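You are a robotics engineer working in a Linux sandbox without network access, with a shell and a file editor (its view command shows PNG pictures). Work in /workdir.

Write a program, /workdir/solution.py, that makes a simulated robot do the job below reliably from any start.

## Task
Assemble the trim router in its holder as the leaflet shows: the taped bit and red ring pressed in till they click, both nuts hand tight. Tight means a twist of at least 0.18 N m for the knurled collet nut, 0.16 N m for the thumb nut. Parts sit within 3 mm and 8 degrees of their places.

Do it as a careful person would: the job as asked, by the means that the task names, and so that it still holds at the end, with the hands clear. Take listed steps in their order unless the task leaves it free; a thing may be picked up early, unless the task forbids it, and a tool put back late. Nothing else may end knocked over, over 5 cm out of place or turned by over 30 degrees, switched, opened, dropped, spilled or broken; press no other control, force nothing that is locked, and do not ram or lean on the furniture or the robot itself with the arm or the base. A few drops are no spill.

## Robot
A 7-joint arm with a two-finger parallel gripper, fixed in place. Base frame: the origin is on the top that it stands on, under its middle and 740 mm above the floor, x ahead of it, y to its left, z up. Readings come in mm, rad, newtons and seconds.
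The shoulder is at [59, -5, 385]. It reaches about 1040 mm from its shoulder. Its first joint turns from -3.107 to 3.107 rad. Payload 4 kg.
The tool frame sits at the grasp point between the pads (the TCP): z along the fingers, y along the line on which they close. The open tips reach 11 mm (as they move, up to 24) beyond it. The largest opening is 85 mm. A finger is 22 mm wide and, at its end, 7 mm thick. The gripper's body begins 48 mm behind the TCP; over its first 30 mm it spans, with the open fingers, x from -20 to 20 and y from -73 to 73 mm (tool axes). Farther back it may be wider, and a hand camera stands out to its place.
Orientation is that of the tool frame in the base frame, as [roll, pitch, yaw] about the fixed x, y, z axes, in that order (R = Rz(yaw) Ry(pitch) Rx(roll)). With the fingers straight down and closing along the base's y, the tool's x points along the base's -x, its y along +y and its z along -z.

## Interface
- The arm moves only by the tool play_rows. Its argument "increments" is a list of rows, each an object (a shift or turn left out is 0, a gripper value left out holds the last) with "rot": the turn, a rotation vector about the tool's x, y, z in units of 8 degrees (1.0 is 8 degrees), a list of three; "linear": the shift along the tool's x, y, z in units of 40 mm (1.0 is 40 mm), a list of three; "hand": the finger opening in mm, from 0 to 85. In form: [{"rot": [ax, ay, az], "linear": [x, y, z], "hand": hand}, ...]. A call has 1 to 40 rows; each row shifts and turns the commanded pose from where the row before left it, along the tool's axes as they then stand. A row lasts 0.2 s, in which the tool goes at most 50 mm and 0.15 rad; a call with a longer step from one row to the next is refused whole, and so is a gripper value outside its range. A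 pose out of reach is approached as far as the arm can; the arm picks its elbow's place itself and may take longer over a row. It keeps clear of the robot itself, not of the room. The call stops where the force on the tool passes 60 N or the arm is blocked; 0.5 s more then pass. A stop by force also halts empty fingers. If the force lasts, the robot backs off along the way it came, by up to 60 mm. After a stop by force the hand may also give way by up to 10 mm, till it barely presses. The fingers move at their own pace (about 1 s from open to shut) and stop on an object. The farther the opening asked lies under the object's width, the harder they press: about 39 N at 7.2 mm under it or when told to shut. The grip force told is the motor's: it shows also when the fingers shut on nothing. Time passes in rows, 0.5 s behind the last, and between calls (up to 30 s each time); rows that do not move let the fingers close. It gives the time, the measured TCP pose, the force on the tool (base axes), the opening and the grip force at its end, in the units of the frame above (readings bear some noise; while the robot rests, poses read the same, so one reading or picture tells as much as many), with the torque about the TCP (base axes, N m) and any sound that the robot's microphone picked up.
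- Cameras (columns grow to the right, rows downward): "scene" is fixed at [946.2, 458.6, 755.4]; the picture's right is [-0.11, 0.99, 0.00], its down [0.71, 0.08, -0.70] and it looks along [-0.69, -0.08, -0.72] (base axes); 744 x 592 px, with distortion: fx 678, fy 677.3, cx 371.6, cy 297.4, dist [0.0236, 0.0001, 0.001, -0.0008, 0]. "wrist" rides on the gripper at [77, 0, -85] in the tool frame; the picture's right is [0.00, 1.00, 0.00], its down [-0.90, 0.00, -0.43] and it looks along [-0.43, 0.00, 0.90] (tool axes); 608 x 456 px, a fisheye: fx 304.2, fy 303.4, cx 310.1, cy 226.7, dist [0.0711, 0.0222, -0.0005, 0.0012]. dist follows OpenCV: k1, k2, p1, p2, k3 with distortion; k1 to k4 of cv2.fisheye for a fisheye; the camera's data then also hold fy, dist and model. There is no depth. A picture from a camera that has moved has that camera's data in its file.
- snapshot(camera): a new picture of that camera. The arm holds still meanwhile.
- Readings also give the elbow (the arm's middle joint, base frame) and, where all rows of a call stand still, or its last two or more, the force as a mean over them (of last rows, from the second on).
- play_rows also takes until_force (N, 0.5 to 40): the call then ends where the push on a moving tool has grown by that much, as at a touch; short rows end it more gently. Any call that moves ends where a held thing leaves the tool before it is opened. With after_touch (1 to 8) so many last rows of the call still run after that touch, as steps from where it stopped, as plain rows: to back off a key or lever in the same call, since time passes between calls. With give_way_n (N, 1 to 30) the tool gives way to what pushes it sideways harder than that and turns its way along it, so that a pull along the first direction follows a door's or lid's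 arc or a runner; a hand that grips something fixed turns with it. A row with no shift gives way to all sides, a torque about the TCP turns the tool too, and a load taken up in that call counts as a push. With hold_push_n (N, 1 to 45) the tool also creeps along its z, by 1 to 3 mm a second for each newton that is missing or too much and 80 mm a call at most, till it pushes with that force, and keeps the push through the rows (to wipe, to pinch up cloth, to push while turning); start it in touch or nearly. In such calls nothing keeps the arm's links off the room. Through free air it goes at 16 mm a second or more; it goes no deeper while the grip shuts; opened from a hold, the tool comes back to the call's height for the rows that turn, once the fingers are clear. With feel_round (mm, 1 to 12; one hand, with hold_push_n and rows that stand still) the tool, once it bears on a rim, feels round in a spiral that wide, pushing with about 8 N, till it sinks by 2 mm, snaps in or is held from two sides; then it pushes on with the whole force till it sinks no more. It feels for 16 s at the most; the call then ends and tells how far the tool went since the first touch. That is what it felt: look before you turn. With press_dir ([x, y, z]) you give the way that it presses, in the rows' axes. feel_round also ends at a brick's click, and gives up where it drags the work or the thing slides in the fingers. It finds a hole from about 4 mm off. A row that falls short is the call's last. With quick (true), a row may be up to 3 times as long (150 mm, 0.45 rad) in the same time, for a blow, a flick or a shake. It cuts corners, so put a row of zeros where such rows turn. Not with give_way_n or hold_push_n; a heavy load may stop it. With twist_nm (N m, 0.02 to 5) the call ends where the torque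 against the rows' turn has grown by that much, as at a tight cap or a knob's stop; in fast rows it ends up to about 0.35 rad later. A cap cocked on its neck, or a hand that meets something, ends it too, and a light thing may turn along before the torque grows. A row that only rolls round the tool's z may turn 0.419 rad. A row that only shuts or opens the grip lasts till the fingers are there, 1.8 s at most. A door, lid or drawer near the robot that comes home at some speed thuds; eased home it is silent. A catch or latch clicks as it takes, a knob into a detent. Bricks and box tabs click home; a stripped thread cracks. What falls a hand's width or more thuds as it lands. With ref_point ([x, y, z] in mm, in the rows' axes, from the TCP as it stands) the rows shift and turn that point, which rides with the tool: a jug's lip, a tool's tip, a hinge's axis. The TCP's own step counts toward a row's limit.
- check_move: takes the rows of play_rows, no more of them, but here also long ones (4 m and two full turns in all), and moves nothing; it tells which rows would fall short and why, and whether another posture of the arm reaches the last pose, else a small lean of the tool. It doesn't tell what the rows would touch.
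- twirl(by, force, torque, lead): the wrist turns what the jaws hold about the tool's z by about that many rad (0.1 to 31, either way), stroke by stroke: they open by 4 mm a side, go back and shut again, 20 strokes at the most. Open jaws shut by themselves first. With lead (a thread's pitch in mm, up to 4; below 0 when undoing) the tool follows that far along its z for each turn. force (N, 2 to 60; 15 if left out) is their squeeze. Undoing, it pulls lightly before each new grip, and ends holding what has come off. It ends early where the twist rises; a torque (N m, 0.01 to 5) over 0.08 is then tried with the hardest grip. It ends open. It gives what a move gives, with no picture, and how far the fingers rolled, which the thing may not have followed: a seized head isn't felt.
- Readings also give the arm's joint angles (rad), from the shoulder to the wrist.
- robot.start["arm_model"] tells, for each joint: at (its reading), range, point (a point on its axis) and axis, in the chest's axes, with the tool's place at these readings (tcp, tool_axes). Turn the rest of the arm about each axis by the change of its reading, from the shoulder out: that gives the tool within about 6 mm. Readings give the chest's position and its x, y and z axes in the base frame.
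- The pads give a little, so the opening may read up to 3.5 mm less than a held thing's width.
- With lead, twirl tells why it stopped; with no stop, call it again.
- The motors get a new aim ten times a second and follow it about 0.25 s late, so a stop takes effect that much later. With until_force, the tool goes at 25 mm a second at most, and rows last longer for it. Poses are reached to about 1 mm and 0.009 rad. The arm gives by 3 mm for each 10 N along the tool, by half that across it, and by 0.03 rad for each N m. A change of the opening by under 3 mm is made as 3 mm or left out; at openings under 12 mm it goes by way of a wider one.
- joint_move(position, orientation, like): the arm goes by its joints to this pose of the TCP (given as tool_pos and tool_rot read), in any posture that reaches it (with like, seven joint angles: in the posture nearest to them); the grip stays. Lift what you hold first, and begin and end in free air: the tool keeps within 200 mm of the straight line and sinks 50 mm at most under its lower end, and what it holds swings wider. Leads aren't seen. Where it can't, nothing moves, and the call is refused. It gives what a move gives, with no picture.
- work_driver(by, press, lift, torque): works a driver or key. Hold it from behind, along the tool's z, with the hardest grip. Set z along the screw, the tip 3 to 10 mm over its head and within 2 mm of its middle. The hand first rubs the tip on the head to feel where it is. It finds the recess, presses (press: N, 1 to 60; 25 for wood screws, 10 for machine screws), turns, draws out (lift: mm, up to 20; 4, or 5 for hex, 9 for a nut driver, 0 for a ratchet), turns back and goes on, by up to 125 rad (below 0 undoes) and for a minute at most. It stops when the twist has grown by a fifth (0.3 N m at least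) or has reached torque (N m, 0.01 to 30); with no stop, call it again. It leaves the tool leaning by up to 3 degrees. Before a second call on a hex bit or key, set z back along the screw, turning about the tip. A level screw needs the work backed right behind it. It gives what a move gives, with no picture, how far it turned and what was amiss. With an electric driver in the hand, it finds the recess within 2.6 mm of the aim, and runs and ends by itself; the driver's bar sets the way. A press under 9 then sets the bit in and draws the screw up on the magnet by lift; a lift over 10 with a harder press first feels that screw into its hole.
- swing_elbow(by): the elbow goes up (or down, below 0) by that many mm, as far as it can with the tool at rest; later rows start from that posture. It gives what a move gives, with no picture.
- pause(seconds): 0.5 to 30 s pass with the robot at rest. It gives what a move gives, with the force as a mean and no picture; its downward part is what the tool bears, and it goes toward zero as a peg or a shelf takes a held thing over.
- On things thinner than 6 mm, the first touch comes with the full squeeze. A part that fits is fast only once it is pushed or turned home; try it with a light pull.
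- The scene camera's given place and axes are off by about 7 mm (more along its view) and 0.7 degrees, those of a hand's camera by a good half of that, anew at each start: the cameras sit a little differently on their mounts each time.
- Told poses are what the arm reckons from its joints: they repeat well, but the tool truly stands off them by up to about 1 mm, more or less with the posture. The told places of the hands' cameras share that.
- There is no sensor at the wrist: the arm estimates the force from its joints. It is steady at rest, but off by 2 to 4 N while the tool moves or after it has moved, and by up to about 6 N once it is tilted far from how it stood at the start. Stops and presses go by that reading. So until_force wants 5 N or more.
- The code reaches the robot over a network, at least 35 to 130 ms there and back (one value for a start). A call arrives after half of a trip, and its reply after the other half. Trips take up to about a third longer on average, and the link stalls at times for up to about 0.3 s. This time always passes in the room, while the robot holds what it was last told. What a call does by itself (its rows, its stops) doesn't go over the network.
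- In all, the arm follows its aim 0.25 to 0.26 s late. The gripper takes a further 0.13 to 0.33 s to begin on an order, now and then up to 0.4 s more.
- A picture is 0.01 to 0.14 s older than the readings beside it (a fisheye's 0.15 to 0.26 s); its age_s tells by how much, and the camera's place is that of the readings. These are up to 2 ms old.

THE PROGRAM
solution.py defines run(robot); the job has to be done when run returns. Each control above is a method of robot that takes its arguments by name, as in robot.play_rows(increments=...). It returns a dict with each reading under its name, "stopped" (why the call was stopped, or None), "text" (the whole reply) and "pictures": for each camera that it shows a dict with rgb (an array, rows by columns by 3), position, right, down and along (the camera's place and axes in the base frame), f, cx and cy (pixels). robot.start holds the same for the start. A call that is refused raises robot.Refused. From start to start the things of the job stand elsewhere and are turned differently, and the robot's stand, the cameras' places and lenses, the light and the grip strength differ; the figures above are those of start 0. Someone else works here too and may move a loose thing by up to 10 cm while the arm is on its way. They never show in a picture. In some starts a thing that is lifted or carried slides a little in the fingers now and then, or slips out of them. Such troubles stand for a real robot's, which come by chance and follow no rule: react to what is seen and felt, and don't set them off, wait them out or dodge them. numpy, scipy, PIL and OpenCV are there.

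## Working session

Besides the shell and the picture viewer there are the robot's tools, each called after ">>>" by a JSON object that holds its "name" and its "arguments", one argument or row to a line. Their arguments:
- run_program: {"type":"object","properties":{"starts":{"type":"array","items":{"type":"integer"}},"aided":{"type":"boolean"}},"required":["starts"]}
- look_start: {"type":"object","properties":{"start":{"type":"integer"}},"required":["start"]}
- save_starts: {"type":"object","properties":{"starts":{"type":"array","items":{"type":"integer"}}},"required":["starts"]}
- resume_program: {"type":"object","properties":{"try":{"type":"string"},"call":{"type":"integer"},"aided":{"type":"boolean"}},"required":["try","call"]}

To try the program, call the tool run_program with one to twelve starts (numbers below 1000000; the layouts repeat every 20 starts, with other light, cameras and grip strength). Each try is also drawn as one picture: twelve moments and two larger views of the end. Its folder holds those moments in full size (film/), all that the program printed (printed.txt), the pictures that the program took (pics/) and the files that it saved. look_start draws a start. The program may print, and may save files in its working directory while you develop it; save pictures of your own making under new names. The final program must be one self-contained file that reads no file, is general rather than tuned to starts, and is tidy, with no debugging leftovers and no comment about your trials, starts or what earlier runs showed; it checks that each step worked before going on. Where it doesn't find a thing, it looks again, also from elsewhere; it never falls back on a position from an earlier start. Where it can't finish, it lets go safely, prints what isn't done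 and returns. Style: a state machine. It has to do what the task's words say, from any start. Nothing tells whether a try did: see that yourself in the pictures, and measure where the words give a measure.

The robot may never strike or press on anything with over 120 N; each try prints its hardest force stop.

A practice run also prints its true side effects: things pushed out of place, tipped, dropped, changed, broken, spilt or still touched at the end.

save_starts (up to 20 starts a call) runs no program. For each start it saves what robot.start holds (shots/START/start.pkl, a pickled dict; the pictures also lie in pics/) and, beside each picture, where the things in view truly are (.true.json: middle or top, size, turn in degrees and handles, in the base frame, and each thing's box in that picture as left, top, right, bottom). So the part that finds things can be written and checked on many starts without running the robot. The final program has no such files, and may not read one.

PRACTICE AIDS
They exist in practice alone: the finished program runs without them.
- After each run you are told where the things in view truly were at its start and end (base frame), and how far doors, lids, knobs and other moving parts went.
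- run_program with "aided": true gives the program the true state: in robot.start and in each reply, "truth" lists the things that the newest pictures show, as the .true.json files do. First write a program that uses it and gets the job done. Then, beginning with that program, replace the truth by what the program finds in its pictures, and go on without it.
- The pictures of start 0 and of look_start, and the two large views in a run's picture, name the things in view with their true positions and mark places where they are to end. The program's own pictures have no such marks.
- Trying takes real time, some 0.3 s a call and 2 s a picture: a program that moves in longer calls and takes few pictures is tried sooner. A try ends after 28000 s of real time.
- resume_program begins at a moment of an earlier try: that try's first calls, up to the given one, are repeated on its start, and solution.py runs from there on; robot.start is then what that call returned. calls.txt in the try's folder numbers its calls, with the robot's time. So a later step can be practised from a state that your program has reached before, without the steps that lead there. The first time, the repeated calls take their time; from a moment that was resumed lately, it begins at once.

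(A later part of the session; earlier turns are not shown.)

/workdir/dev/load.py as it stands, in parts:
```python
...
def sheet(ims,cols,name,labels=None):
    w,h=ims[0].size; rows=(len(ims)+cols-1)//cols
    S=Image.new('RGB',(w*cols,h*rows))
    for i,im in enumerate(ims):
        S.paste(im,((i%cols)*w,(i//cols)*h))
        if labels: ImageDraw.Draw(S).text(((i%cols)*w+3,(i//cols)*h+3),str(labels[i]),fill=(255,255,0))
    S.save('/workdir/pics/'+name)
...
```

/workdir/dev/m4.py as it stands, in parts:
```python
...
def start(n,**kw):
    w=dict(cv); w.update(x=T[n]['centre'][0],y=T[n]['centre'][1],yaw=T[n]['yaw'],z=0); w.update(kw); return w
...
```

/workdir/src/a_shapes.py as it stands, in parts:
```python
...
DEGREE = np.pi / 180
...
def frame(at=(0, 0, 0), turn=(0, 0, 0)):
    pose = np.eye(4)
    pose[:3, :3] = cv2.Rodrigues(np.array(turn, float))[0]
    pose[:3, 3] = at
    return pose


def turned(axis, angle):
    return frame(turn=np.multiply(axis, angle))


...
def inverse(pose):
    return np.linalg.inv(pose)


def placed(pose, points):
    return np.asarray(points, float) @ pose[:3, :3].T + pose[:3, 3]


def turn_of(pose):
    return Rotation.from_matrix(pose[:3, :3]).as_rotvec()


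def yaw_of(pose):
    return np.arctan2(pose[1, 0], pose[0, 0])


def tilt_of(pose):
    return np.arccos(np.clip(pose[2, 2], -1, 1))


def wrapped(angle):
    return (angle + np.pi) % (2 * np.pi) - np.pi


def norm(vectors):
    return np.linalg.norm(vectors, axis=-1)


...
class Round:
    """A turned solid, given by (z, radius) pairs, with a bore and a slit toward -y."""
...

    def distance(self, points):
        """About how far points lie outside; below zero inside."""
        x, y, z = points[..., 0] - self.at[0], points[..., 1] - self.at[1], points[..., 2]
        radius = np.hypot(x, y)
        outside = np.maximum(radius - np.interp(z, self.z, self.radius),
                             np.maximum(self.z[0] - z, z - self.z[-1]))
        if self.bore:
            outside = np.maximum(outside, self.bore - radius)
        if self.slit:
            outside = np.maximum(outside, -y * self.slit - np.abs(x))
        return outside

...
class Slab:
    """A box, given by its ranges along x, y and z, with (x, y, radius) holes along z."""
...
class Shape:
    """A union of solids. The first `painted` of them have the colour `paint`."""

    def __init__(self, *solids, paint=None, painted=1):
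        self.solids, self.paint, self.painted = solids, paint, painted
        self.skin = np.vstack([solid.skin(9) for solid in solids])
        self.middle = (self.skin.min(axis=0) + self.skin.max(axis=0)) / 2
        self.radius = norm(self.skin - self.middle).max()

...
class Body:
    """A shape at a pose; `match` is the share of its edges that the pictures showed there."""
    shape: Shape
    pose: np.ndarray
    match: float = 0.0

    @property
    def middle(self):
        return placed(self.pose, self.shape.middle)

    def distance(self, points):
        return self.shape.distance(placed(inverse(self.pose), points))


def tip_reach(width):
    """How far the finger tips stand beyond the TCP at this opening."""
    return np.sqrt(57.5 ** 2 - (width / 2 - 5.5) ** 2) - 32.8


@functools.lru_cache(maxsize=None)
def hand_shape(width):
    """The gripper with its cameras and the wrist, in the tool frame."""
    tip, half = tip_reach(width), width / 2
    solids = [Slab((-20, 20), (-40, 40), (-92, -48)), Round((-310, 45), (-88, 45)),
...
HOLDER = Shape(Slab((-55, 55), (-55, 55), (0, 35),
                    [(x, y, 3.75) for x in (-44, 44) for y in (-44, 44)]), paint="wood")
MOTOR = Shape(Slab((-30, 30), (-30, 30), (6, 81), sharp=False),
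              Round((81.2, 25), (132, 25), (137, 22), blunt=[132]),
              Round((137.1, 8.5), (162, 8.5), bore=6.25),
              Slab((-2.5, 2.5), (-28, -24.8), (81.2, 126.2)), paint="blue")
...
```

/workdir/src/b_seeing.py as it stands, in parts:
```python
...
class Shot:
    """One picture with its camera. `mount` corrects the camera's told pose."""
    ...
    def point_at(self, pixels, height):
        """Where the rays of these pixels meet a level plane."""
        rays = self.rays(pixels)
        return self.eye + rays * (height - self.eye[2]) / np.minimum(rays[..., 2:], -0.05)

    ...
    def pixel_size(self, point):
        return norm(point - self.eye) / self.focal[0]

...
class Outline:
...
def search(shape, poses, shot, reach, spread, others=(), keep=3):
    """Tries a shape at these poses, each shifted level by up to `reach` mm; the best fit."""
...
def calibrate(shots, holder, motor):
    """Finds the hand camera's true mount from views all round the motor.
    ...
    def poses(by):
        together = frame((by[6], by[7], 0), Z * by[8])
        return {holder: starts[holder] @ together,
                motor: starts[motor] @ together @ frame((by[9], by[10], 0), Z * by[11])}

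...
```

```bash
cd /workdir/dev; cat > q3.py <<'E'
exec(open('load.py').read())
for s in range(20):
    d=pickle.load(open(f'/workdir/shots/{s}/start.pkl','rb'))
    T={}
    for c in ['scene','wrist']:
        for t in json.load(open(f'/workdir/shots/{s}/pics/000_{c}.true.json'))['things']: T[t['name']]=t
    out=[]
    for c in ['scene','wrist']:
        sh=Shot(d['pictures'][c]); r,g,b=np.moveaxis(sh.rgb,2,0)
        mask=((b-r)/(b+r+10)>0.25).astype(np.uint8)
        mask=cv2.morphologyEx(mask,cv2.MORPH_CLOSE,np.ones((5,5),np.uint8))
        n,lab,st,cen=cv2.connectedComponentsWithStats(mask)
        t0=time.time()
        for i in range(1,n):
            p=sh.point_at(cen[i],65); area=st[i,4]*sh.pixel_size(p)**2
            if not 400<area<9000 or norm(p[:2])>900: continue
            h=search(HOLDER,[frame((*p[:2],0),Z*a) for a in np.arange(9)*np.pi/18],sh,35,(30,30,0,0,0,.2),[Body(MOTOR,frame((*p[:2],0)))])
            m=search(MOTOR,[h.pose],sh,8,(10,10,0,0,0,0))
            out.append(f"{c} a{area:.0f} {h.pose[:2,3].round()} {np.degrees(yaw_of(h.pose)):.0f} h{h.match:.2f} m{m.match:.2f}")
    print(s,T.get('trimmer motor',{}).get('centre'),' | '.join(out))
E
time python q3.py
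```

```text
0 [272.0, 463.0, 84.0] scene a424 [-175. -225.] 29 h0.37 m0.29 | wrist a422 [266. 461.] 45 h0.80 m0.69
1 None scene a542 [ 413. -253.] 45 h0.72 m0.61
2 [428.0, -308.0, 84.0] scene a4659 [-173.  510.] 13 h0.42 m0.32 | scene a552 [ 428. -315.] 45 h0.87 m0.63
3 [343.0, 463.0, 84.0] scene a833 [332. 466.] 45 h0.82 m0.75 | wrist a570 [351. 466.] 45 h0.90 m0.67
4 [520.0, 135.0, 84.0] scene a6388 [-339.  261.] 66 h0.38 m0.40
5 [463.0, -272.0, 84.0] scene a421 [-130. -127.] 46 h0.29 m0.00 | scene a678 [ 461. -269.] 45 h0.89 m0.69
6 None scene a552 [577.  95.] -1 h0.76 m0.80
7 [357.0, -378.0, 84.0] scene a1568 [ 363. -372.] 45 h0.79 m0.60
8 [85.0, -370.0, 84.0] scene a1831 [  79. -382.] 0 h0.81 m0.53 | wrist a860 [  81. -370.] -1 h0.59 m0.44
9 [272.0, 392.0, 84.0] wrist a424 [273. 397.] 41 h0.37 m0.73
10 [357.0, -308.0, 84.0] scene a677 [ 360. -307.] 45 h0.86 m0.59
11 None scene a582 [563. -10.] -0 h0.87 m0.77
12 None scene a713 [629. 130.] -1 h0.82 m0.74
13 None scene a1284 [-590.  537.] 40 h0.35 m0.00 | scene a625 [-608.  497.] 29 h0.51 m0.00
14 [343.0, 463.0, 84.0] 
15 [392.0, -343.0, 84.0] scene a1231 [ 385. -328.] 46 h0.78 m0.62
16 [322.0, -272.0, 84.0] scene a607 [ 328. -280.] 45 h0.65 m0.58
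17 [428.0, -308.0, 84.0] scene a440 [-156. -117.] 30 h0.21 m0.21 | scene a644 [ 428. -298.] 45 h0.84 m0.53
18 [272.0, 463.0, 84.0] scene a1251 [277. 449.] 45 h0.84 m0.79
19 [357.0, -308.0, 84.0] scene a644 [ 357. -304.] 44 h0.81 m0.53 | wrist a659 [ 357. -309.] 46 h0.70 m0.32
real	0m4.581s
user	0m4.096s
sys	0m0.464s
```

```bash
cd /workdir; python - <<'E'
import re
p='src/a_shapes.py'; s=open(p).read()
s=s.replace('''        self.skin = np.vstack([solid.skin(9) for solid in solids])
''','''        self.skin = np.vstack([solid.skin(step) for solid in solids])
''').replace("def __init__(self, *solids, paint=None, painted=1):","def __init__(self, *solids, paint=None, painted=1, step=9):")
s=s.replace('''    def distance(self, points):
        return self.shape.distance(placed(inverse(self.pose), points))
''','''    @property
    def skin(self):
        return placed(self.pose, self.shape.skin)

    def distance(self, points):
        return self.shape.distance(placed(inverse(self.pose), points))

    def gap(self, others, enough=30.0):
        """The least distance to the other bodies, told up to `enough`."""
        least, skin = enough, self.skin
        for other in others:
            near = norm(skin - other.middle) < other.shape.radius + least
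            if near.any():
                least = min(least, other.distance(skin[near]).min(),
                            self.distance(other.skin).min())
        return least
''')
s+='''STAND = Shape(Slab((-120, 120), (-150, 230), (0, 105)), Round((0, 50), (450, 50), at=(60, 0)),
              Round((0, 40), (900, 40), at=(-70, 178)), step=40)
'''
open(p,'w').write(s)
E
cat > src/c_arm.py <<'E'


# -------------------------------------------------------------------------- arm

SHOULDER = np.array([60.0, 0.0, 385.0])
UPPER_ARM, FOREARM, HAND = 421.0, 314.5, 309.5
FULL_REACH = 722.0


class Setback(Exception):
    """Something did not go as planned."""


def tool_pose(at, heading, lean=(0, 0, 0)):
    """The tool pointing down with its camera toward `heading`, then leant by a rotation vector."""
    return frame(at, lean) @ turned(Z, heading) @ turned(X, np.pi)


def bearing(point):
    return np.arctan2(point[1] - SHOULDER[1], point[0] - SHOULDER[0])


def stance_of(pose):
    """A tool pose as the wrist's bearing, radius and height, the lean about x and y, and the roll."""
    wrist = placed(pose, -HAND * Z)
    axis = np.cross(-Z, pose[:3, 2])
    lean = axis * np.arctan2(norm(axis), -pose[2, 2]) / max(norm(axis), 1e-9)
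    roll = wrapped(yaw_of(frame(turn=-lean) @ pose) - bearing(wrist))
    return np.array([bearing(wrist), norm((wrist - SHOULDER)[:2]), wrist[2], *lean[:2], roll])


def pose_of(stance):
    azimuth, radius, height, *lean, roll = stance
    wrist = (SHOULDER[0] + radius * np.cos(azimuth), SHOULDER[1] + radius * np.sin(azimuth), height)
    return tool_pose(wrist, azimuth + roll, (*lean, 0)) @ frame(HAND * Z)


def reachable(pose):
    """Whether the arm, with its elbow up, takes this tool pose well inside its joint ranges."""
    wrist = placed(pose, -HAND * Z) - SHOULDER
    reach = norm(wrist)
    if not 260 < reach <= FULL_REACH or norm(wrist[:2]) < 170:
        return False
    side = np.cross(Z, wrist) / norm(wrist[:2])
    rise = np.arccos((UPPER_ARM ** 2 + reach ** 2 - FOREARM ** 2) / (2 * UPPER_ARM * reach))
    forearm = (wrist - placed(turned(side, -rise), wrist * UPPER_ARM / reach)) / FOREARM
    hinge = np.cross(forearm, pose[:3, 2])
    hinge *= np.copysign(1, hinge @ side) / max(norm(hinge), 1e-9)
    return (forearm @ pose[:3, 2] > np.cos(1.85) and -hinge @ pose[:3, 1] > np.cos(2.65)
            and abs(stance_of(pose)[5]) < 2.65)


def line(start, goal, step=45.0, turn=0.13):
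    """Poses in even steps on the straight way from `start` to `goal`."""
    shift, swing = goal[:3, 3] - start[:3, 3], turn_of(inverse(start) @ goal)
    count = int(max(norm(shift) / step, norm(swing) / turn)) + 1
    return [frame(shift * share) @ start @ frame(turn=swing * share)
            for share in np.arange(1, count + 1) / count]


def sweep(start, goal):
    """Poses on the way from one stance to another, drawn in where the arm is too short."""
    change = goal - start
    length = (norm(change[:3] * (max(start[1], goal[1]), 1, 1)) + HAND * norm(change[3:5])) / 40
    count = int(max(length, (abs(change[0] + change[5]) + norm(change[3:5])) / 0.13)) + 1
    stances = start + np.outer(np.arange(1, count + 1) / count, change)
    longest = np.sqrt(np.maximum((FULL_REACH + 2) ** 2 - (stances[:, 2] - SHOULDER[2]) ** 2, 0))
    stances[:, 1] = np.minimum(stances[:, 1], longest)
    return [pose_of(stance) for stance in stances]


class Arm:
    """Moves the tool and knows what it holds: `load` is a body in the tool frame, or None."""

    def __init__(self, robot):
        self.robot, self.mount, self.load = robot, np.eye(4), None
        self.note(robot.start)

    def note(self, reply):
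        self.reply = reply
        self.pose = frame(reply["tool_pos"],
                          Rotation.from_euler("xyz", reply["tool_rot"]).as_rotvec())
        self.width, self.joints = reply["gripper_width"], reply["joint angles"]
        self.force = np.array(reply.get("mean force", reply["ft_force"]))
        return reply["stopped"]

    def hand(self, pose=None, width=None):
        return Body(hand_shape(round(self.width if width is None else width)),
                    self.pose if pose is None else pose)

    def held(self, pose=None):
        return Body(self.load.shape, (self.pose if pose is None else pose) @ self.load.pose)

    def gap(self, pose, obstacles):
        """How much room the hand and its load have at this pose."""
        bodies = [self.hand(pose)] + ([self.held(pose)] if self.load else [])
        return min(min(body.gap(obstacles), body.skin[:, 2].min()) for body in bodies)

    def play(self, poses, **options):
        """Goes through these poses, a row each. Returns why it was stopped, or None."""
        steps = [inverse(a) @ b for a, b in itertools.pairwise([self.pose, *poses])]
        rows = [{"linear": (step[:3, 3].round(4) / 40).tolist(),
                 "rot": (turn_of(step).round(7) / (8 * DEGREE)).tolist()} for step in steps]
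        for first in range(0, len(rows), 40):
            stopped = self.note(self.robot.play_rows(increments=rows[first:first + 40], **options))
            if stopped:
                return stopped
        return None

    def follow(self, poses):
        """Goes through free air and comes to rest."""
        stopped = self.play(poses + poses[-1:] * 2)
        if stopped or (self.load and self.reply["finger_force"] < 3):
            raise Setback(f"the move ended early ({stopped or 'the grip went slack'})")

    def go(self, goal, step=45.0):
        self.follow(line(self.pose, goal, step))

    def travel(self, goal, obstacles):
        """Takes the lowest way to the goal that is clear of the obstacles."""
        if abs(self.joints[2]) > 0.55:
            self.note(self.robot.swing_elbow(by=200))
        start, end = stance_of(self.pose), stance_of(goal)
        start[5] = self.joints[6] + wrapped(start[5] - self.joints[6])
        room = [min(self.gap(pose, obstacles), 18) - 2.5 for pose in (self.pose, goal)]
        for height in (0, 420, 470, 520, 570, 620, 670, 720):
            above = [np.r_[s[:2], max(s[2], height), s[3:]] for s in (start, end)]
            legs = [sweep(*ends) for ends in itertools.pairwise([start, *above, end])]
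            needs = room[0], min(room) if height == 0 else 18, room[1]
            if all(self.gap(pose, obstacles) > need
                   for before, leg, need in zip((self.pose, legs[0][-1], legs[1][-1]), legs, needs)
                   for a, b in itertools.pairwise([before, *leg]) for pose in line(a, b, 22)):
                return self.follow([pose for leg in legs for pose in leg + leg[-1:] * (len(leg) > 1)])
        raise Setback("there is no clear way")

    def feel(self, goal, force=6.0, step=4.0):
        """Goes slowly toward the goal and tells whether it touched something on the way."""
        stopped = self.play(line(self.pose, goal, step) + [goal], until_force=force)
        if self.load and self.reply["finger_force"] < 3:
            raise Setback("the part slipped out of the fingers")
        return bool(stopped)

    def set_hand(self, width):
        row = {"hand": float(np.clip(width, 0, 85))}
        self.note(self.robot.play_rows(increments=[row]))

    def shot(self):
        picture = self.robot.snapshot(camera="wrist")["pictures"]["wrist"]
        return Shot(picture, self.mount, self.hand())
E
cat > dev/devlib.py <<'E'


# ---- development only
import pickle as _pickle, time as _time
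np.set_printoptions(precision=2, suppress=True, linewidth=220)
LOG = {'shots': [], 'truth': {}, 'tag': ''}
def show(p): return f"{p[:3,3]} yaw {np.degrees(yaw_of(p)):.2f} tilt {np.degrees(tilt_of(p)):.2f}"
class Spy:
    """logs every call"""
    def __init__(s, robot):
        s._r = robot; s.start = robot.start; s.Refused = robot.Refused; s.n = 0; s.last = robot.start
        s._truth(robot.start)
        for c, p in (robot.start.get('pictures') or {}).items(): s._keep(c, p, robot.start)
    def _truth(s, o):
        for t in o.get('truth') or []: LOG['truth'][t['name']] = t
    def _keep(s, cam, p, o):
        LOG['shots'].append(dict(p, cam=cam, n=s.n, tag=LOG['tag'], tool_pos=s.last['tool_pos'], tool_rot=s.last['tool_rot'], w=s.last['gripper_width'], truth=o.get('truth')))
    def __getattr__(s, name):
        def call(**kw):
            o = getattr(s._r, name)(**kw); s.n += 1; s._truth(o)
            if name == 'snapshot':
                s._keep(kw['camera'], o['pictures'][kw['camera']], o)
                print(f"  #{s.n} snap {len(LOG['shots'])-1} {LOG['tag']}"); return o
            if name == 'check_move':
                print(f"  #{s.n} check {o['text']}"); return o
            s.last = o
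            k = {a: b for a, b in kw.items() if a != 'increments'}
            if 'increments' in kw:
                k['n'] = len(kw['increments'])
                if 'hand' in kw['increments'][0]: k['hand'] = round(kw['increments'][0]['hand'], 1)
            known = ('text','pictures','truth','time','tool_pos','tool_rot','ft_force','moment','gripper_width','finger_force','joint angles','stopped','elbow','chest position','chest axes','mean force',"joints allow a turn about the tool's z of")
            extra = {a: b for a, b in o.items() if a not in known and not a.startswith('stopped in row')}
            q = o['joint angles']
            print(f"  #{s.n} {name[:5]} {k} t={o['time']:.0f} p={o['tool_pos']} F={o['ft_force']} M={o['moment']} w={o['gripper_width']}/{o['finger_force']} q3567={q[2]:.1f},{q[4]:.1f},{q[5]:.1f},{q[6]:.1f} {(o['stopped'] or '')[:110]} {extra or ''}")
            return o
        return call
def save_shots():
    out = []
    for p in LOG['shots']:
        p = dict(p); p['rgb'] = cv2.imencode('.png', p['rgb'])[1]; out.append(p)
    _pickle.dump(out, open('shots.pkl', 'wb'))
E
cat > dev/mk.sh <<'E'
#!/bin/bash
cd /workdir/dev; cat ../src/[a-y]_*.py devlib.py "$@" > ../solution.py; python -m py_compile ../solution.py
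E
cat >> dev/load.py <<'E'
def shots_of(run):
    S=pickle.load(open(glob.glob(f'/workdir/runs/{run}*/shots.pkl')[0],'rb'))
    for p in S: p['rgb']=cv2.imdecode(p['rgb'],1)
    return S
def toolpose(p): return frame(p['tool_pos'],Rotation.from_euler('xyz',p['tool_rot']).as_rotvec())
def mkshot(p,mount=np.eye(4)):
    return Shot(p,mount,Body(hand_shape(round(p['w'])),toolpose(p))) if p['cam']=='wrist' else Shot(p)
E
cat > dev/e4.py <<'E'
def run(robot):
    robot = Spy(robot); arm = Arm(robot)
    try:
        best = None
        for c in ('scene', 'wrist'):
            sh = Shot(robot.start['pictures'][c]); 
            r, g, b = np.moveaxis(sh.rgb / np.median(sh.rgb, axis=(0, 1)), 2, 0)
            mask = ((b - r) / (b + r + .1) > 0.3).astype(np.uint8)
            mask = cv2.morphologyEx(mask, cv2.MORPH_CLOSE, np.ones((5, 5), np.uint8))
            n, lab, st, cen = cv2.connectedComponentsWithStats(mask)
            for i in range(1, n):
                p = sh.point_at(cen[i], 65); area = st[i, 4] * sh.pixel_size(p) ** 2
                if not 150 < area < 9000 or norm(p[:2]) > 900: continue
                h = search(HOLDER, [frame((*p[:2], 0), Z * a) for a in np.arange(9) * np.pi / 18], sh, 35, (30, 30, 0, 0, 0, .2), [Body(MOTOR, frame((*p[:2], 0)))])
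                m = search(MOTOR, [h.pose], sh, 8, (10, 10, 0, 0, 0, 0))
                print(c, area, show(h.pose), h.match, m.match)
                if best is None or h.match + m.match > best[0]: best = (h.match + m.match, h)
        if best is None or best[0] < 1.0:
            print('NO MOTOR'); return
        pose = best[1].pose; c = pose[:3, 3]; az = bearing(c)
        obstacles = [Body(STAND, np.eye(4)), Body(MOTOR, pose), Body(HOLDER, pose)]
        side = np.sign(arm.joints[6])
        LOG['tag'] = 'ring'
        for roll in side * np.radians([140, 85, 30, -30, -85, -140]):
            h = az + roll
            at = c + 110 * np.array([np.cos(h), np.sin(h), 0]) + 300 * Z
            g = tool_pose(at, bearing(at) + roll)
            print(reachable(g)); arm.travel(g, obstacles); arm.shot()
        LOG['tag'] = 'close'
        for roll, off, z in ((-100, -76, 215), (-30, 25, 205), (40, -76, 215), (110, 25, 205)):
            h = az + side * np.radians(roll)
            g = tool_pose(c + off * np.array([np.cos(h), np.sin(h), 0]) + z * Z, h)
            print(reachable(g)); arm.travel(g, obstacles); arm.shot()
    finally:
        save_shots()
E
dev/mk.sh e4.py
```

```text
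(no output)
```

>>> {"name": "run_program", "arguments": {
  "starts": [0,1,4,13],
  "aided": true
}}

```text
start 0: the program ran to its end; ended at 43 s after 24 calls; force stops 0; side effects: none; picture: runs/006_start0/film.png
truly, at the start (base frame, mm): brass collet middle [145.0, 387.0, 12.0], turned -104.0 degrees; depth collar middle [185.0, 333.0, 7.0], turned -114.0 degrees; trimmer base middle [412.0, 620.0, 59.0], turned 113.0 degrees; sole plate middle [519.0, 473.0, 19.0], turned 70.0 degrees; edge fence middle [196.0, 574.0, 7.0], turned 88.0 degrees; knurled collet nut middle [287.0, 345.0, 9.0], turned 101.0 degrees; taped groove bit middle [348.0, 398.0, 6.0], turned 99.0 degrees; insert ring middle [550.0, 557.0, 19.0], turned 70.0 degrees; thumb nut middle [389.0, 501.0, 8.0], turned -175.0 degrees; shank block middle [216.0, 251.0, 9.0], turned 45.0 degrees; trimmer motor middle [272.0, 463.0, 84.0], turned 45.0 degrees
truly, at the end (base frame, mm): brass collet middle [145.0, 387.0, 12.0], turned -104.0 degrees; depth collar middle [185.0, 333.0, 7.0], turned -114.0 degrees; trimmer base middle [412.0, 620.0, 59.0], turned 113.0 degrees; sole plate middle [519.0, 473.0, 19.0], turned 70.0 degrees; edge fence middle [196.0, 574.0, 7.0], turned 88.0 degrees; knurled collet nut middle [287.0, 345.0, 9.0], turned 101.0 degrees; taped groove bit middle [348.0, 398.0, 6.0], turned 99.0 degrees; insert ring middle [550.0, 557.0, 19.0], turned 70.0 degrees; thumb nut middle [389.0, 501.0, 8.0], turned -175.0 degrees; trimmer motor middle [272.0, 463.0, 84.0], turned 45.0 degrees; shank block middle [216.0, 251.0, 9.0], turned 45.0 degrees; leaflet middle [-74.0, 393.0, 133.0], turned 56.0 degrees; ribbed rest middle [530.0,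 501.0, 8.0], turned 70.0 degrees
4798 0.2053949910889227
scene 1534.4642288645605 [251.3  470.74   0.  ] yaw 44.44 tilt 0.00 0.8649536578960616 0.7412387237132163
wrist 1286.8083578413944 [266.07 460.77   0.  ] yaw 45.35 tilt 0.00 0.8042411098563039 0.690869638131638
True
  #1 swing {'by': 200} t=2 p=[388.9, 162.5, 355.9] F=[1.6, 1.8, -2.4] M=[-0.24, 0.25, 0.04] w=85.3/0.0 q3567=-0.5,0.1,1.1,2.6  {'out of reach, approached as far as the arm can': 'row 1'}
  #2 play_ {'n': 15} t=6 p=[154.0, 418.6, 300.0] F=[1.0, 4.2, -1.5] M=[-0.63, 0.16, 0.02] w=85.3/0.0 q3567=-0.7,0.4,1.1,2.1  
  #3 snap 2 ring
True
  #4 swing {'by': 200} t=7 p=[154.0, 418.6, 300.1] F=[0.7, 2.7, -1.2] M=[-0.46, 0.08, 0.03] w=85.3/0.1 q3567=-0.6,0.3,1.1,2.2  {'out of reach, approached as far as the arm can': 'row 1'}
  #5 play_ {'n': 13} t=10 p=[153.9, 521.6, 300.4] F=[1.4, 1.0, -0.6] M=[-0.15, 0.23, 0.11] w=85.3/0.1 q3567=-0.3,0.2,1.2,1.3  
  #6 snap 3 ring
True
  #7 play_ {'n': 14} t=14 p=[235.8, 579.9, 300.0] F=[1.2, 1.8, -0.7] M=[-0.22, 0.11, 0.08] w=85.3/0.1 q3567=-0.0,0.0,1.3,0.5  
  #8 snap 4 ring
True
  #9 play_ {'n': 15} t=18 p=[338.3, 537.7, 301.1] F=[-0.4, 2.3, -2.1] M=[-0.38, -0.05, 0.02] w=85.3/0.0 q3567=0.2,-0.2,1.4,-0.4  
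  #10 snap 5 ring
True
  #11 play_ {'n': 14} t=21 p=[356.4, 438.3, 299.4] F=[2.9, 4.1, -1.1] M=[-0.57, 0.27, 0.09] w=85.3/0.1 q3567=0.5,-0.3,1.2,-1.2  
  #12 snap 6 ring
True
  #13 play_ {'n': 13} t=25 p=[284.6, 366.7, 300.8] F=[1.3, 3.5, -3.0] M=[-0.44, 0.2, 0.04] w=85.3/0.0 q3567=0.8,-0.4,1.1,-2.1  
  #14 snap 7 ring
True
  #15 swing {'by': 200} t=27 p=[284.8, 366.7, 301.0] F=[1.2, 3.0, -2.2] M=[-0.37, 0.13, 0.07] w=85.3/0.1 q3567=0.2,-0.1,1.0,-2.4  {'out of reach, approached as far as the arm can': 'row 1'}
  #16 play_ {'n': 12} t=30 p=[186.5, 511.0, 215.0] F=[2.1, 2.6, -0.8] M=[-0.4, 0.16, 0.05] w=85.3/0.1 q3567=-0.1,0.0,0.9,-1.9  
  #17 snap 8 close
True
  #18 play_ {'n': 15} t=34 p=[271.3, 486.7, 205.3] F=[-0.4, 2.5, -1.8] M=[-0.42, 0.0, 0.05] w=85.3/0.0 q3567=-0.4,0.3,1.0,-0.7  
  #19 snap 9 close
True
  #20 play_ {'n': 15} t=37 p=[274.4, 398.6, 215.4] F=[0.6, 3.3, -0.9] M=[-0.49, 0.11, 0.08] w=85.3/0.1 q3567=-0.8,0.6,0.9,0.3  
  #21 snap 10 close
True
  #22 swing {'by': 200} t=39 p=[274.4, 398.2, 215.5] F=[1.4, 2.5, -2.3] M=[-0.29, 0.2, 0.05] w=85.3/0.1 q3567=-0.3,0.2,0.8,0.6  {'out of reach, approached as far as the arm can': 'row 1'}
  #23 play_ {'n': 15} t=43 p=[226.5, 471.8, 203.9] F=[1.6, 2.4, -2.1] M=[-0.33, 0.32, 0.16] w=85.3/0.1 q3567=-0.6,0.5,1.0,1.5  
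  #24 snap 11 close

start 1: the program ran to its end; ended at 37 s after 22 calls; force stops 0; side effects: none; picture: runs/006_start1/film.png
truly, at the start (base frame, mm): brass collet middle [493.0, -128.0, 12.0], turned 54.0 degrees; depth collar middle [274.0, -41.0, 7.0], turned 35.0 degrees; trimmer base middle [506.0, -569.0, 59.0], turned 142.0 degrees; sole plate middle [359.0, -399.0, 19.0], turned -28.0 degrees; edge fence middle [580.0, -229.0, 7.0], turned -94.0 degrees; knurled collet nut middle [284.0, -164.0, 9.0], turned 92.0 degrees; taped groove bit middle [361.0, -270.0, 6.0], turned 179.0 degrees; insert ring middle [439.0, -440.0, 19.0], turned -28.0 degrees; thumb nut middle [602.0, -479.0, 8.0], turned 84.0 degrees; ribbed rest middle [385.0, -413.0, 8.0], turned -28.0 degrees
truly, at the end (base frame, mm): brass collet middle [493.0, -128.0, 12.0], turned 54.0 degrees; depth collar middle [274.0, -41.0, 7.0], turned 35.0 degrees; trimmer base middle [506.0, -569.0, 59.0], turned 142.0 degrees; sole plate middle [359.0, -399.0, 19.0], turned -28.0 degrees; edge fence middle [580.0, -229.0, 7.0], turned -94.0 degrees; knurled collet nut middle [284.0, -164.0, 9.0], turned 92.0 degrees; taped groove bit middle [361.0, -270.0, 6.0], turned 179.0 degrees; insert ring middle [439.0, -440.0, 19.0], turned -28.0 degrees; thumb nut middle [602.0, -479.0, 8.0], turned 84.0 degrees; trimmer motor middle [428.0, -237.0, 84.0], turned -45.0 degrees; ribbed rest middle [385.0, -413.0, 8.0], turned -28.0 degrees; shank block middle [216.0, -180.0, 9.0], turned -45.0 degrees; leaflet middle [386.0, 97.0, 133.0], turned -44.0 degrees
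scene 1074.0271203258308 [ 413.03 -252.84    0.  ] yaw 45.10 tilt 0.00 0.7212467429124568 0.6126662671239054
wrist 276.80934332095376 [825.22 114.51   0.  ] yaw 45.55 tilt 0.00 0.23768504066870283 0.14615072028336384
True
  #1 play_ {'n': 12} t=3 p=[303.2, -260.7, 300.4] F=[1.1, -1.8, -1.7] M=[-0.08, 0.26, 0.15] w=85.2/0.0 q3567=0.0,-0.0,0.9,-2.4  
  #2 snap 2 ring
True
  #3 play_ {'n': 13} t=7 p=[357.0, -348.0, 299.1] F=[0.9, -1.2, 0.5] M=[0.13, 0.25, 0.16] w=85.2/0.1 q3567=-0.2,0.1,1.1,-1.6  
  #4 snap 3 ring
True
  #5 play_ {'n': 14} t=10 p=[458.6, -352.2, 300.9] F=[0.2, -1.2, -0.6] M=[-0.05, 0.03, 0.12] w=85.2/0.1 q3567=-0.4,0.3,1.2,-0.7  
  #6 snap 4 ring
True
  #7 play_ {'n': 15} t=14 p=[521.7, -263.9, 299.6] F=[1.4, -1.4, -0.3] M=[0.13, 0.26, 0.26] w=85.2/0.1 q3567=-0.7,0.5,1.2,0.2  
  #8 snap 5 ring
True
  #9 swing {'by': 200} t=16 p=[522.3, -263.7, 299.7] F=[2.4, 1.2, -2.4] M=[-0.35, 0.53, 0.18] w=85.2/0.2 q3567=-0.2,0.1,1.2,0.4  {'out of reach, approached as far as the arm can': 'row 1'}
  #10 play_ {'n': 14} t=19 p=[484.9, -169.6, 299.5] F=[1.4, -1.2, -0.1] M=[0.11, 0.27, 0.05] w=85.2/0.1 q3567=-0.5,0.3,1.1,1.3  
  #11 snap 6 ring
True
  #12 play_ {'n': 13} t=22 p=[385.4, -146.7, 300.6] F=[2.7, 0.1, -1.4] M=[-0.14, 0.54, 0.21] w=85.2/0.1 q3567=-0.7,0.3,1.0,2.2  
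  #13 snap 7 ring
True
  #14 swing {'by': 200} t=24 p=[385.3, -146.8, 300.7] F=[1.4, -0.1, -1.8] M=[-0.01, 0.29, 0.04] w=85.2/0.0 q3567=-0.5,0.2,1.0,2.3  {'out of reach, approached as far as the arm can': 'row 1'}
  #15 play_ {'n': 12} t=26 p=[381.3, -320.6, 215.0] F=[0.8, -0.8, 1.3] M=[-0.08, 0.19, 0.32] w=85.2/0.1 q3567=-0.2,0.1,0.8,1.8  
  #16 snap 8 close
True
  #17 play_ {'n': 15} t=30 p=[438.0, -255.9, 205.1] F=[0.7, -1.4, -1.9] M=[0.05, 0.17, 0.22] w=85.2/0.1 q3567=0.1,-0.1,0.8,0.6  
  #18 snap 9 close
True
  #19 play_ {'n': 15} t=34 p=[393.6, -179.2, 215.0] F=[1.7, -0.4, 0.7] M=[-0.08, 0.38, 0.09] w=85.2/0.1 q3567=0.5,-0.3,0.7,-0.5  
  #20 snap 10 close
True
  #21 play_ {'n': 15} t=37 p=[392.2, -266.9, 205.6] F=[2.9, 1.4, -1.4] M=[-0.3, 0.36, 0.15] w=85.2/0.0 q3567=0.8,-0.6,0.9,-1.3  
  #22 snap 11 close

start 4: the program ran to its end; ended at 39 s after 23 calls; force stops 0; side effects: none; picture: runs/006_start4/film.png
truly, at the start (base frame, mm): brass collet middle [659.0, -93.0, 12.0], turned -77.0 degrees; depth collar middle [326.0, -51.0, 7.0], turned 152.0 degrees; trimmer base middle [653.0, 191.0, 59.0], turned 168.0 degrees; sole plate middle [583.0, -15.0, 19.0], turned -3.0 degrees; edge fence middle [795.0, 16.0, 7.0], turned -122.0 degrees; knurled collet nut middle [429.0, 6.0, 9.0], turned 150.0 degrees; taped groove bit middle [463.0, -65.0, 6.0], turned -109.0 degrees; insert ring middle [672.0, -20.0, 19.0], turned -3.0 degrees; thumb nut middle [683.0, 326.0, 8.0], turned 160.0 degrees; leaflet middle [291.0, 343.0, 133.0], turned 11.0 degrees; trimmer motor middle [520.0, 135.0, 84.0], turned 0.0 degrees; shank block middle [330.0, 25.0, 9.0], turned 0.0 degrees
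truly, at the end (base frame, mm): brass collet middle [659.0, -93.0, 12.0], turned -77.0 degrees; depth collar middle [326.0, -51.0, 7.0], turned 152.0 degrees; trimmer base middle [653.0, 191.0, 59.0], turned 168.0 degrees; sole plate middle [583.0, -15.0, 19.0], turned -3.0 degrees; edge fence middle [795.0, 16.0, 7.0], turned -122.0 degrees; knurled collet nut middle [429.0, 6.0, 9.0], turned 150.0 degrees; taped groove bit middle [463.0, -65.0, 6.0], turned -109.0 degrees; insert ring middle [672.0, -20.0, 19.0], turned -3.0 degrees; thumb nut middle [683.0, 326.0, 8.0], turned 160.0 degrees; trimmer motor middle [520.0, 135.0, 84.0], turned 0.0 degrees; ribbed rest middle [612.0, -17.0, 8.0], turned -3.0 degrees; shank block middle [330.0, 25.0, 9.0], turned 0.0 degrees; leaflet middle [291.0, 343.0, 133.0], turned 11.0 degrees
scene 7823.683944693208 [-285.16  235.95    0.  ] yaw 65.49 tilt 0.00 0.38368809859098824 0.31861256674563926
scene 178.64739417677862 [ -40.46 -174.81    0.  ] yaw -0.80 tilt 0.00 0.15609335064587504 0.12249132911925154
scene 1137.3683678677348 [521.58 135.54   0.  ] yaw 0.57 tilt 0.00 0.8395807367515028 0.734939752466102
True
  #1 play_ {'n': 10} t=3 p=[420.6, 179.1, 300.1] F=[0.8, 4.1, 1.9] M=[-0.44, 0.22, 0.04] w=85.1/0.1 q3567=-0.1,0.0,1.0,2.4  
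  #2 snap 2 ring
True
  #3 play_ {'n': 13} t=6 p=[500.0, 244.2, 300.4] F=[0.3, 0.7, 2.2] M=[-0.15, 0.0, 0.16] w=85.1/0.0 q3567=0.1,-0.1,1.1,1.6  
  #4 snap 3 ring
True
  #5 play_ {'n': 14} t=10 p=[597.2, 214.4, 300.2] F=[-1.2, 0.5, 2.6] M=[-0.06, -0.25, 0.1] w=85.1/0.0 q3567=0.4,-0.3,1.3,0.7  
  #6 snap 4 ring
True
  #7 play_ {'n': 15} t=14 p=[628.5, 108.8, 299.3] F=[1.1, 1.6, 2.9] M=[-0.19, 0.16, 0.06] w=85.1/0.1 q3567=0.7,-0.5,1.4,-0.2  
  #8 snap 5 ring
True
  #9 swing {'by': 200} t=15 p=[628.5, 109.1, 300.0] F=[-1.4, -1.3, 2.1] M=[0.18, -0.23, 0.08] w=85.1/0.0 q3567=0.4,-0.3,1.3,-0.3  {'out of reach, approached as far as the arm can': 'row 1'}
  #10 play_ {'n': 14} t=18 p=[561.7, 33.6, 300.0] F=[-1.3, -0.3, 2.0] M=[0.15, -0.11, 0.1] w=85.1/0.1 q3567=0.7,-0.4,1.2,-1.2  
  #11 snap 6 ring
True
  #12 swing {'by': 200} t=20 p=[561.6, 33.8, 299.6] F=[-0.3, 1.3, 2.3] M=[-0.08, -0.03, 0.01] w=85.1/0.1 q3567=0.2,-0.1,1.1,-1.4  {'out of reach, approached as far as the arm can': 'row 1'}
  #13 play_ {'n': 13} t=23 p=[460.3, 43.9, 300.4] F=[0.1, -1.0, 1.8] M=[0.24, 0.05, 0.15] w=85.1/0.0 q3567=0.4,-0.2,1.0,-2.3  
  #14 snap 7 ring
True
  #15 play_ {'n': 12} t=26 p=[513.2, 211.2, 215.5] F=[0.0, 0.2, 2.1] M=[-0.02, -0.05, 0.17] w=85.1/0.0 q3567=0.1,-0.1,0.9,-1.8  
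  #16 snap 8 close
True
  #17 play_ {'n': 15} t=30 p=[545.5, 129.3, 203.7] F=[0.8, 0.5, 1.8] M=[-0.07, 0.19, 0.18] w=85.1/0.0 q3567=-0.2,0.2,0.9,-0.6  
  #18 snap 9 close
True
  #19 play_ {'n': 15} t=34 p=[480.2, 72.3, 215.4] F=[-0.1, 1.4, 1.4] M=[-0.06, 0.05, 0.06] w=85.1/0.0 q3567=-0.6,0.4,0.8,0.4  
  #20 snap 10 close
True
  #21 swing {'by': 200} t=36 p=[480.0, 72.4, 215.6] F=[-1.9, -1.9, 2.0] M=[0.37, -0.29, 0.03] w=85.1/0.0 q3567=0.0,0.0,0.8,0.8  {'out of reach, approached as far as the arm can': 'row 1'}
  #22 play_ {'n': 15} t=39 p=[507.0, 155.4, 205.0] F=[-0.1, -0.2, 1.3] M=[0.03, -0.07, 0.05] w=85.1/0.1 q3567=-0.3,0.3,0.8,1.6  
  #23 snap 11 close

start 13: the program ran to its end; ended at 40 s after 23 calls; force stops 0; side effects: none; picture: runs/006_start13/film.png
truly, at the start (base frame, mm): brass collet middle [346.0, -512.0, 12.0], turned -10.0 degrees; depth collar middle [300.0, -264.0, 7.0], turned 3.0 degrees; trimmer base middle [557.0, -488.0, 59.0], turned 123.0 degrees; sole plate middle [375.0, -652.0, 19.0], turned -45.0 degrees; edge fence middle [545.0, -619.0, 7.0], turned -151.0 degrees; knurled collet nut middle [219.0, -533.0, 9.0], turned -47.0 degrees; taped groove bit middle [293.0, -496.0, 6.0], turned -164.0 degrees; insert ring middle [439.0, -715.0, 19.0], turned -45.0 degrees; thumb nut middle [287.0, -387.0, 8.0], turned 11.0 degrees; shank block middle [180.0, -357.0, 9.0], turned -45.0 degrees
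truly, at the end (base frame, mm): brass collet middle [346.0, -512.0, 12.0], turned -10.0 degrees; depth collar middle [300.0, -264.0, 7.0], turned 3.0 degrees; trimmer base middle [557.0, -488.0, 59.0], turned 123.0 degrees; sole plate middle [375.0, -652.0, 19.0], turned -45.0 degrees; edge fence middle [545.0, -619.0, 7.0], turned -151.0 degrees; knurled collet nut middle [219.0, -533.0, 9.0], turned -47.0 degrees; taped groove bit middle [293.0, -496.0, 6.0], turned -164.0 degrees; insert ring middle [439.0, -715.0, 19.0], turned -45.0 degrees; thumb nut middle [287.0, -387.0, 8.0], turned 11.0 degrees; trimmer motor middle [392.0, -414.0, 84.0], turned -45.0 degrees; shank block middle [180.0, -357.0, 9.0], turned -45.0 degrees; ribbed rest middle [396.0, -673.0, 8.0], turned -45.0 degrees; leaflet middle [344.0, -56.0, 133.0], turned -46.0 degrees
scene 2996.989233050624 [-608.19  497.43    0.  ] yaw 28.60 tilt 0.00 0.3905574908040754 0.0
scene 1080.27114367768 [ 396.45 -414.81    0.  ] yaw 44.32 tilt 0.00 0.7486763949650062 0.626832835719567
wrist 705.1782238186282 [ 386.02 -416.03   -0.  ] yaw 44.76 tilt 0.00 0.71980290035743 0.6395320905221619
True
  #1 play_ {'n': 13} t=4 p=[288.6, -393.8, 299.8] F=[0.5, -0.7, -1.0] M=[0.1, 0.13, -0.03] w=85.2/0.1 q3567=0.0,-0.0,1.1,-2.4  
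  #2 snap 2 ring
True
  #3 play_ {'n': 13} t=7 p=[317.5, -491.4, 300.5] F=[-0.5, 0.2, -0.6] M=[-0.06, -0.03, -0.16] w=85.2/0.1 q3567=-0.2,0.1,1.2,-1.6  
  #4 snap 3 ring
True
  #5 play_ {'n': 14} t=11 p=[413.6, -522.9, 299.6] F=[0.2, 0.6, -0.3] M=[-0.14, 0.11, -0.03] w=85.2/0.0 q3567=-0.4,0.3,1.4,-0.7  
  #6 snap 4 ring
True
  #7 play_ {'n': 15} t=14 p=[498.9, -454.3, 300.4] F=[0.4, -0.3, -1.3] M=[0.05, 0.04, 0.0] w=85.2/0.1 q3567=-0.6,0.5,1.5,0.3  
  #8 snap 5 ring
True
  #9 swing {'by': 200} t=16 p=[499.1, -454.2, 300.4] F=[0.6, 0.4, -1.3] M=[-0.01, 0.08, -0.06] w=85.2/0.1 q3567=-0.3,0.2,1.4,0.4  {'out of reach, approached as far as the arm can': 'row 1'}
  #10 play_ {'n': 14} t=19 p=[487.0, -353.3, 300.8] F=[0.9, -0.6, -0.4] M=[0.23, 0.1, 0.01] w=85.2/0.1 q3567=-0.6,0.4,1.3,1.2  
  #11 snap 6 ring
True
  #12 swing {'by': 200} t=21 p=[487.1, -353.3, 300.6] F=[0.2, -0.1, -1.7] M=[0.07, -0.01, -0.07] w=85.2/0.1 q3567=-0.1,0.1,1.2,1.4  {'out of reach, approached as far as the arm can': 'row 1'}
  #13 play_ {'n': 13} t=24 p=[398.3, -305.0, 299.3] F=[0.4, -0.7, -0.8] M=[0.18, 0.05, -0.02] w=85.2/0.0 q3567=-0.4,0.2,1.1,2.3  
  #14 snap 7 ring
True
  #15 play_ {'n': 12} t=27 p=[346.3, -471.8, 215.0] F=[1.7, 0.5, -0.6] M=[-0.02, 0.3, -0.09] w=85.2/0.1 q3567=-0.1,0.1,1.0,1.8  
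  #16 snap 8 close
True
  #17 play_ {'n': 15} t=31 p=[420.4, -423.6, 205.5] F=[-0.8, -0.6, -0.9] M=[0.1, -0.16, -0.02] w=85.2/0.0 q3567=0.2,-0.2,1.0,0.6  
  #18 snap 9 close
True
  #19 play_ {'n': 15} t=35 p=[397.1, -338.7, 214.8] F=[0.5, -0.7, -0.8] M=[0.13, -0.01, -0.07] w=85.2/0.1 q3567=0.6,-0.4,0.9,-0.4  
  #20 snap 10 close
True
  #21 swing {'by': 200} t=36 p=[396.7, -338.7, 214.5] F=[0.4, -0.3, -0.4] M=[0.02, 0.05, -0.04] w=85.2/0.1 q3567=0.5,-0.3,0.9,-0.5  {'out of reach, approached as far as the arm can': 'row 1'}
  #22 play_ {'n': 15} t=40 p=[372.4, -422.7, 204.3] F=[0.5, 1.2, -0.5] M=[-0.18, 0.12, 0.03] w=85.2/0.1 q3567=0.8,-0.6,1.1,-1.4  
  #23 snap 11 close
```

```bash
cd /workdir/dev; cat > t2.py <<'E'
exec(open('load.py').read())
RIB=Shape(MOTOR.solids[3])
ims=[]
for run in ['006_start0','006_start1/','006_start4','006_start13']:
    S=shots_of(run.rstrip('/')) if not run.endswith('/') else None
    if S is None:
        S=pickle.load(open(f'/workdir/runs/{run}shots.pkl','rb'))
        for p in S: p['rgb']=cv2.imdecode(p['rgb'],1)
    T={t['name']:t for p in S for t in p['truth']}
    m=T['trimmer motor']; p=frame((m['centre'][0]+15,m['centre'][1]-12,0),Z*np.radians(m['yaw']+90))
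    for idx in (range(2,12),range(2,8),range(8,12)):
        sh=[mkshot(S[i]) for i in idx]; t=time.time()
        h=search(HOLDER,[p],sh[0],40,(30,30,0,0,0,.1),[Body(MOTOR,p)]); mo=Body(MOTOR,h.pose)
        mount=calibrate(sh,h,mo)
        sides=[fit(Body(RIB,mo.pose@turned(Z,k*np.pi/2)),sh,(0.1,0.1,0,0,0,0),[Body(Shape(*MOTOR.solids[:3]),mo.pose)]).match for k in range(4)]
        print(run,f'{time.time()-t:.1f}',mount[:3,3],np.degrees(turn_of(mount)),show(h.pose),show(mo.pose),f'{h.match:.2f} {mo.match:.2f}',np.array(sides),m['centre'],m['yaw'])
    ims+=[Image.fromarray(S[i]['rgb']) for i in (2,4,9)]
sheet(ims,3,'tmp.png')
E
python t2.py
```

```text
006_start0 2.0 [0.91 2.36 8.55] [0.19 0.46 0.34] [272.71 463.19   0.  ] yaw 135.08 tilt 0.00 [272.57 463.15   0.  ] yaw 134.90 tilt 0.00 0.85 0.72 [0.2  0.29 0.24 0.78] [272.0, 463.0, 84.0] 45.0
006_start0 1.2 [1.77 2.7  8.68] [0.24 0.35 0.68] [272.56 463.23   0.  ] yaw 134.67 tilt 0.00 [272.46 463.14   0.  ] yaw 134.60 tilt 0.00 0.86 0.70 [0.22 0.11 0.23 0.74] [272.0, 463.0, 84.0] 45.0
006_start0 0.7 [0.81 2.39 8.61] [0.2  0.51 0.3 ] [272.76 463.14   0.  ] yaw 135.14 tilt 0.00 [272.57 463.16   0.  ] yaw 135.07 tilt 0.00 0.84 0.74 [0.14 0.4  0.22 0.42] [272.0, 463.0, 84.0] 45.0
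006_start1/ 1.8 [-1.67 -0.5  -8.64] [-0.07  0.32 -0.13] [ 427.57 -237.34    0.  ] yaw 44.93 tilt 0.00 [ 427.65 -237.37    0.  ] yaw 45.06 tilt 0.00 0.88 0.68 [0.18 0.13 0.3  0.76] [428.0, -237.0, 84.0] -45.0
006_start1/ 1.1 [-0.35 -0.03 -9.2 ] [-0.01  0.14  0.19] [ 427.69 -237.34    0.  ] yaw 44.53 tilt 0.00 [ 427.64 -237.35    0.  ] yaw 44.50 tilt 0.00 0.87 0.65 [0.21 0.17 0.25 0.71] [428.0, -237.0, 84.0] -45.0
006_start1/ 0.9 [-1.68 -0.45 -8.56] [-0.04  0.32 -0.13] [ 427.59 -237.36    0.  ] yaw 44.95 tilt 0.00 [ 427.67 -237.4     0.  ] yaw 45.15 tilt 0.00 0.88 0.72 [0.17 0.05 0.35 0.84] [428.0, -237.0, 84.0] -45.0
006_start4 1.8 [ 0.83 -0.32  0.89] [-0.21  0.13  0.36] [519.16 134.79   0.  ] yaw 90.00 tilt 0.00 [519.43 134.95   0.  ] yaw 90.57 tilt 0.00 0.82 0.67 [0.19 0.11 0.13 0.75] [520.0, 135.0, 84.0] 0.0
006_start4 1.0 [ 0.91 -0.54  0.36] [-0.25  0.12  0.34] [519.01 134.72   0.  ] yaw 90.00 tilt 0.00 [519.14 134.83   0.  ] yaw 89.88 tilt 0.00 0.84 0.69 [0.19 0.09 0.15 0.73] [520.0, 135.0, 84.0] 0.0
006_start4 0.7 [ 0.92 -0.33  0.9 ] [-0.2   0.1   0.36] [519.29 134.84   0.  ] yaw 89.97 tilt 0.00 [519.56 135.     0.  ] yaw 90.58 tilt 0.00 0.81 0.68 [0.17 0.13 0.1  0.69] [520.0, 135.0, 84.0] 0.0
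006_start13 2.0 [-1.65  1.56 -8.69] [-0.32  0.26 -0.24] [ 393.27 -413.09    0.  ] yaw 45.07 tilt 0.00 [ 392.92 -413.36    0.  ] yaw 45.02 tilt 0.00 0.87 0.68 [0.18 0.15 0.2  0.84] [392.0, -414.0, 84.0] -45.0
006_start13 1.0 [-3.31  1.68 -8.71] [-0.3   0.48 -0.61] [ 393.14 -413.03    0.  ] yaw 45.50 tilt 0.00 [ 392.92 -413.23    0.  ] yaw 45.47 tilt 0.00 0.86 0.69 [0.24 0.18 0.26 0.82] [392.0, -414.0, 84.0] -45.0
006_start13 0.8 [-1.69  1.57 -8.72] [-0.32  0.28 -0.23] [ 393.3  -413.19    0.  ] yaw 45.06 tilt 0.00 [ 392.9  -413.42    0.  ] yaw 45.10 tilt 0.00 0.89 0.68 [0.11 0.1  0.06 0.87] [392.0, -414.0, 84.0] -45.0
```

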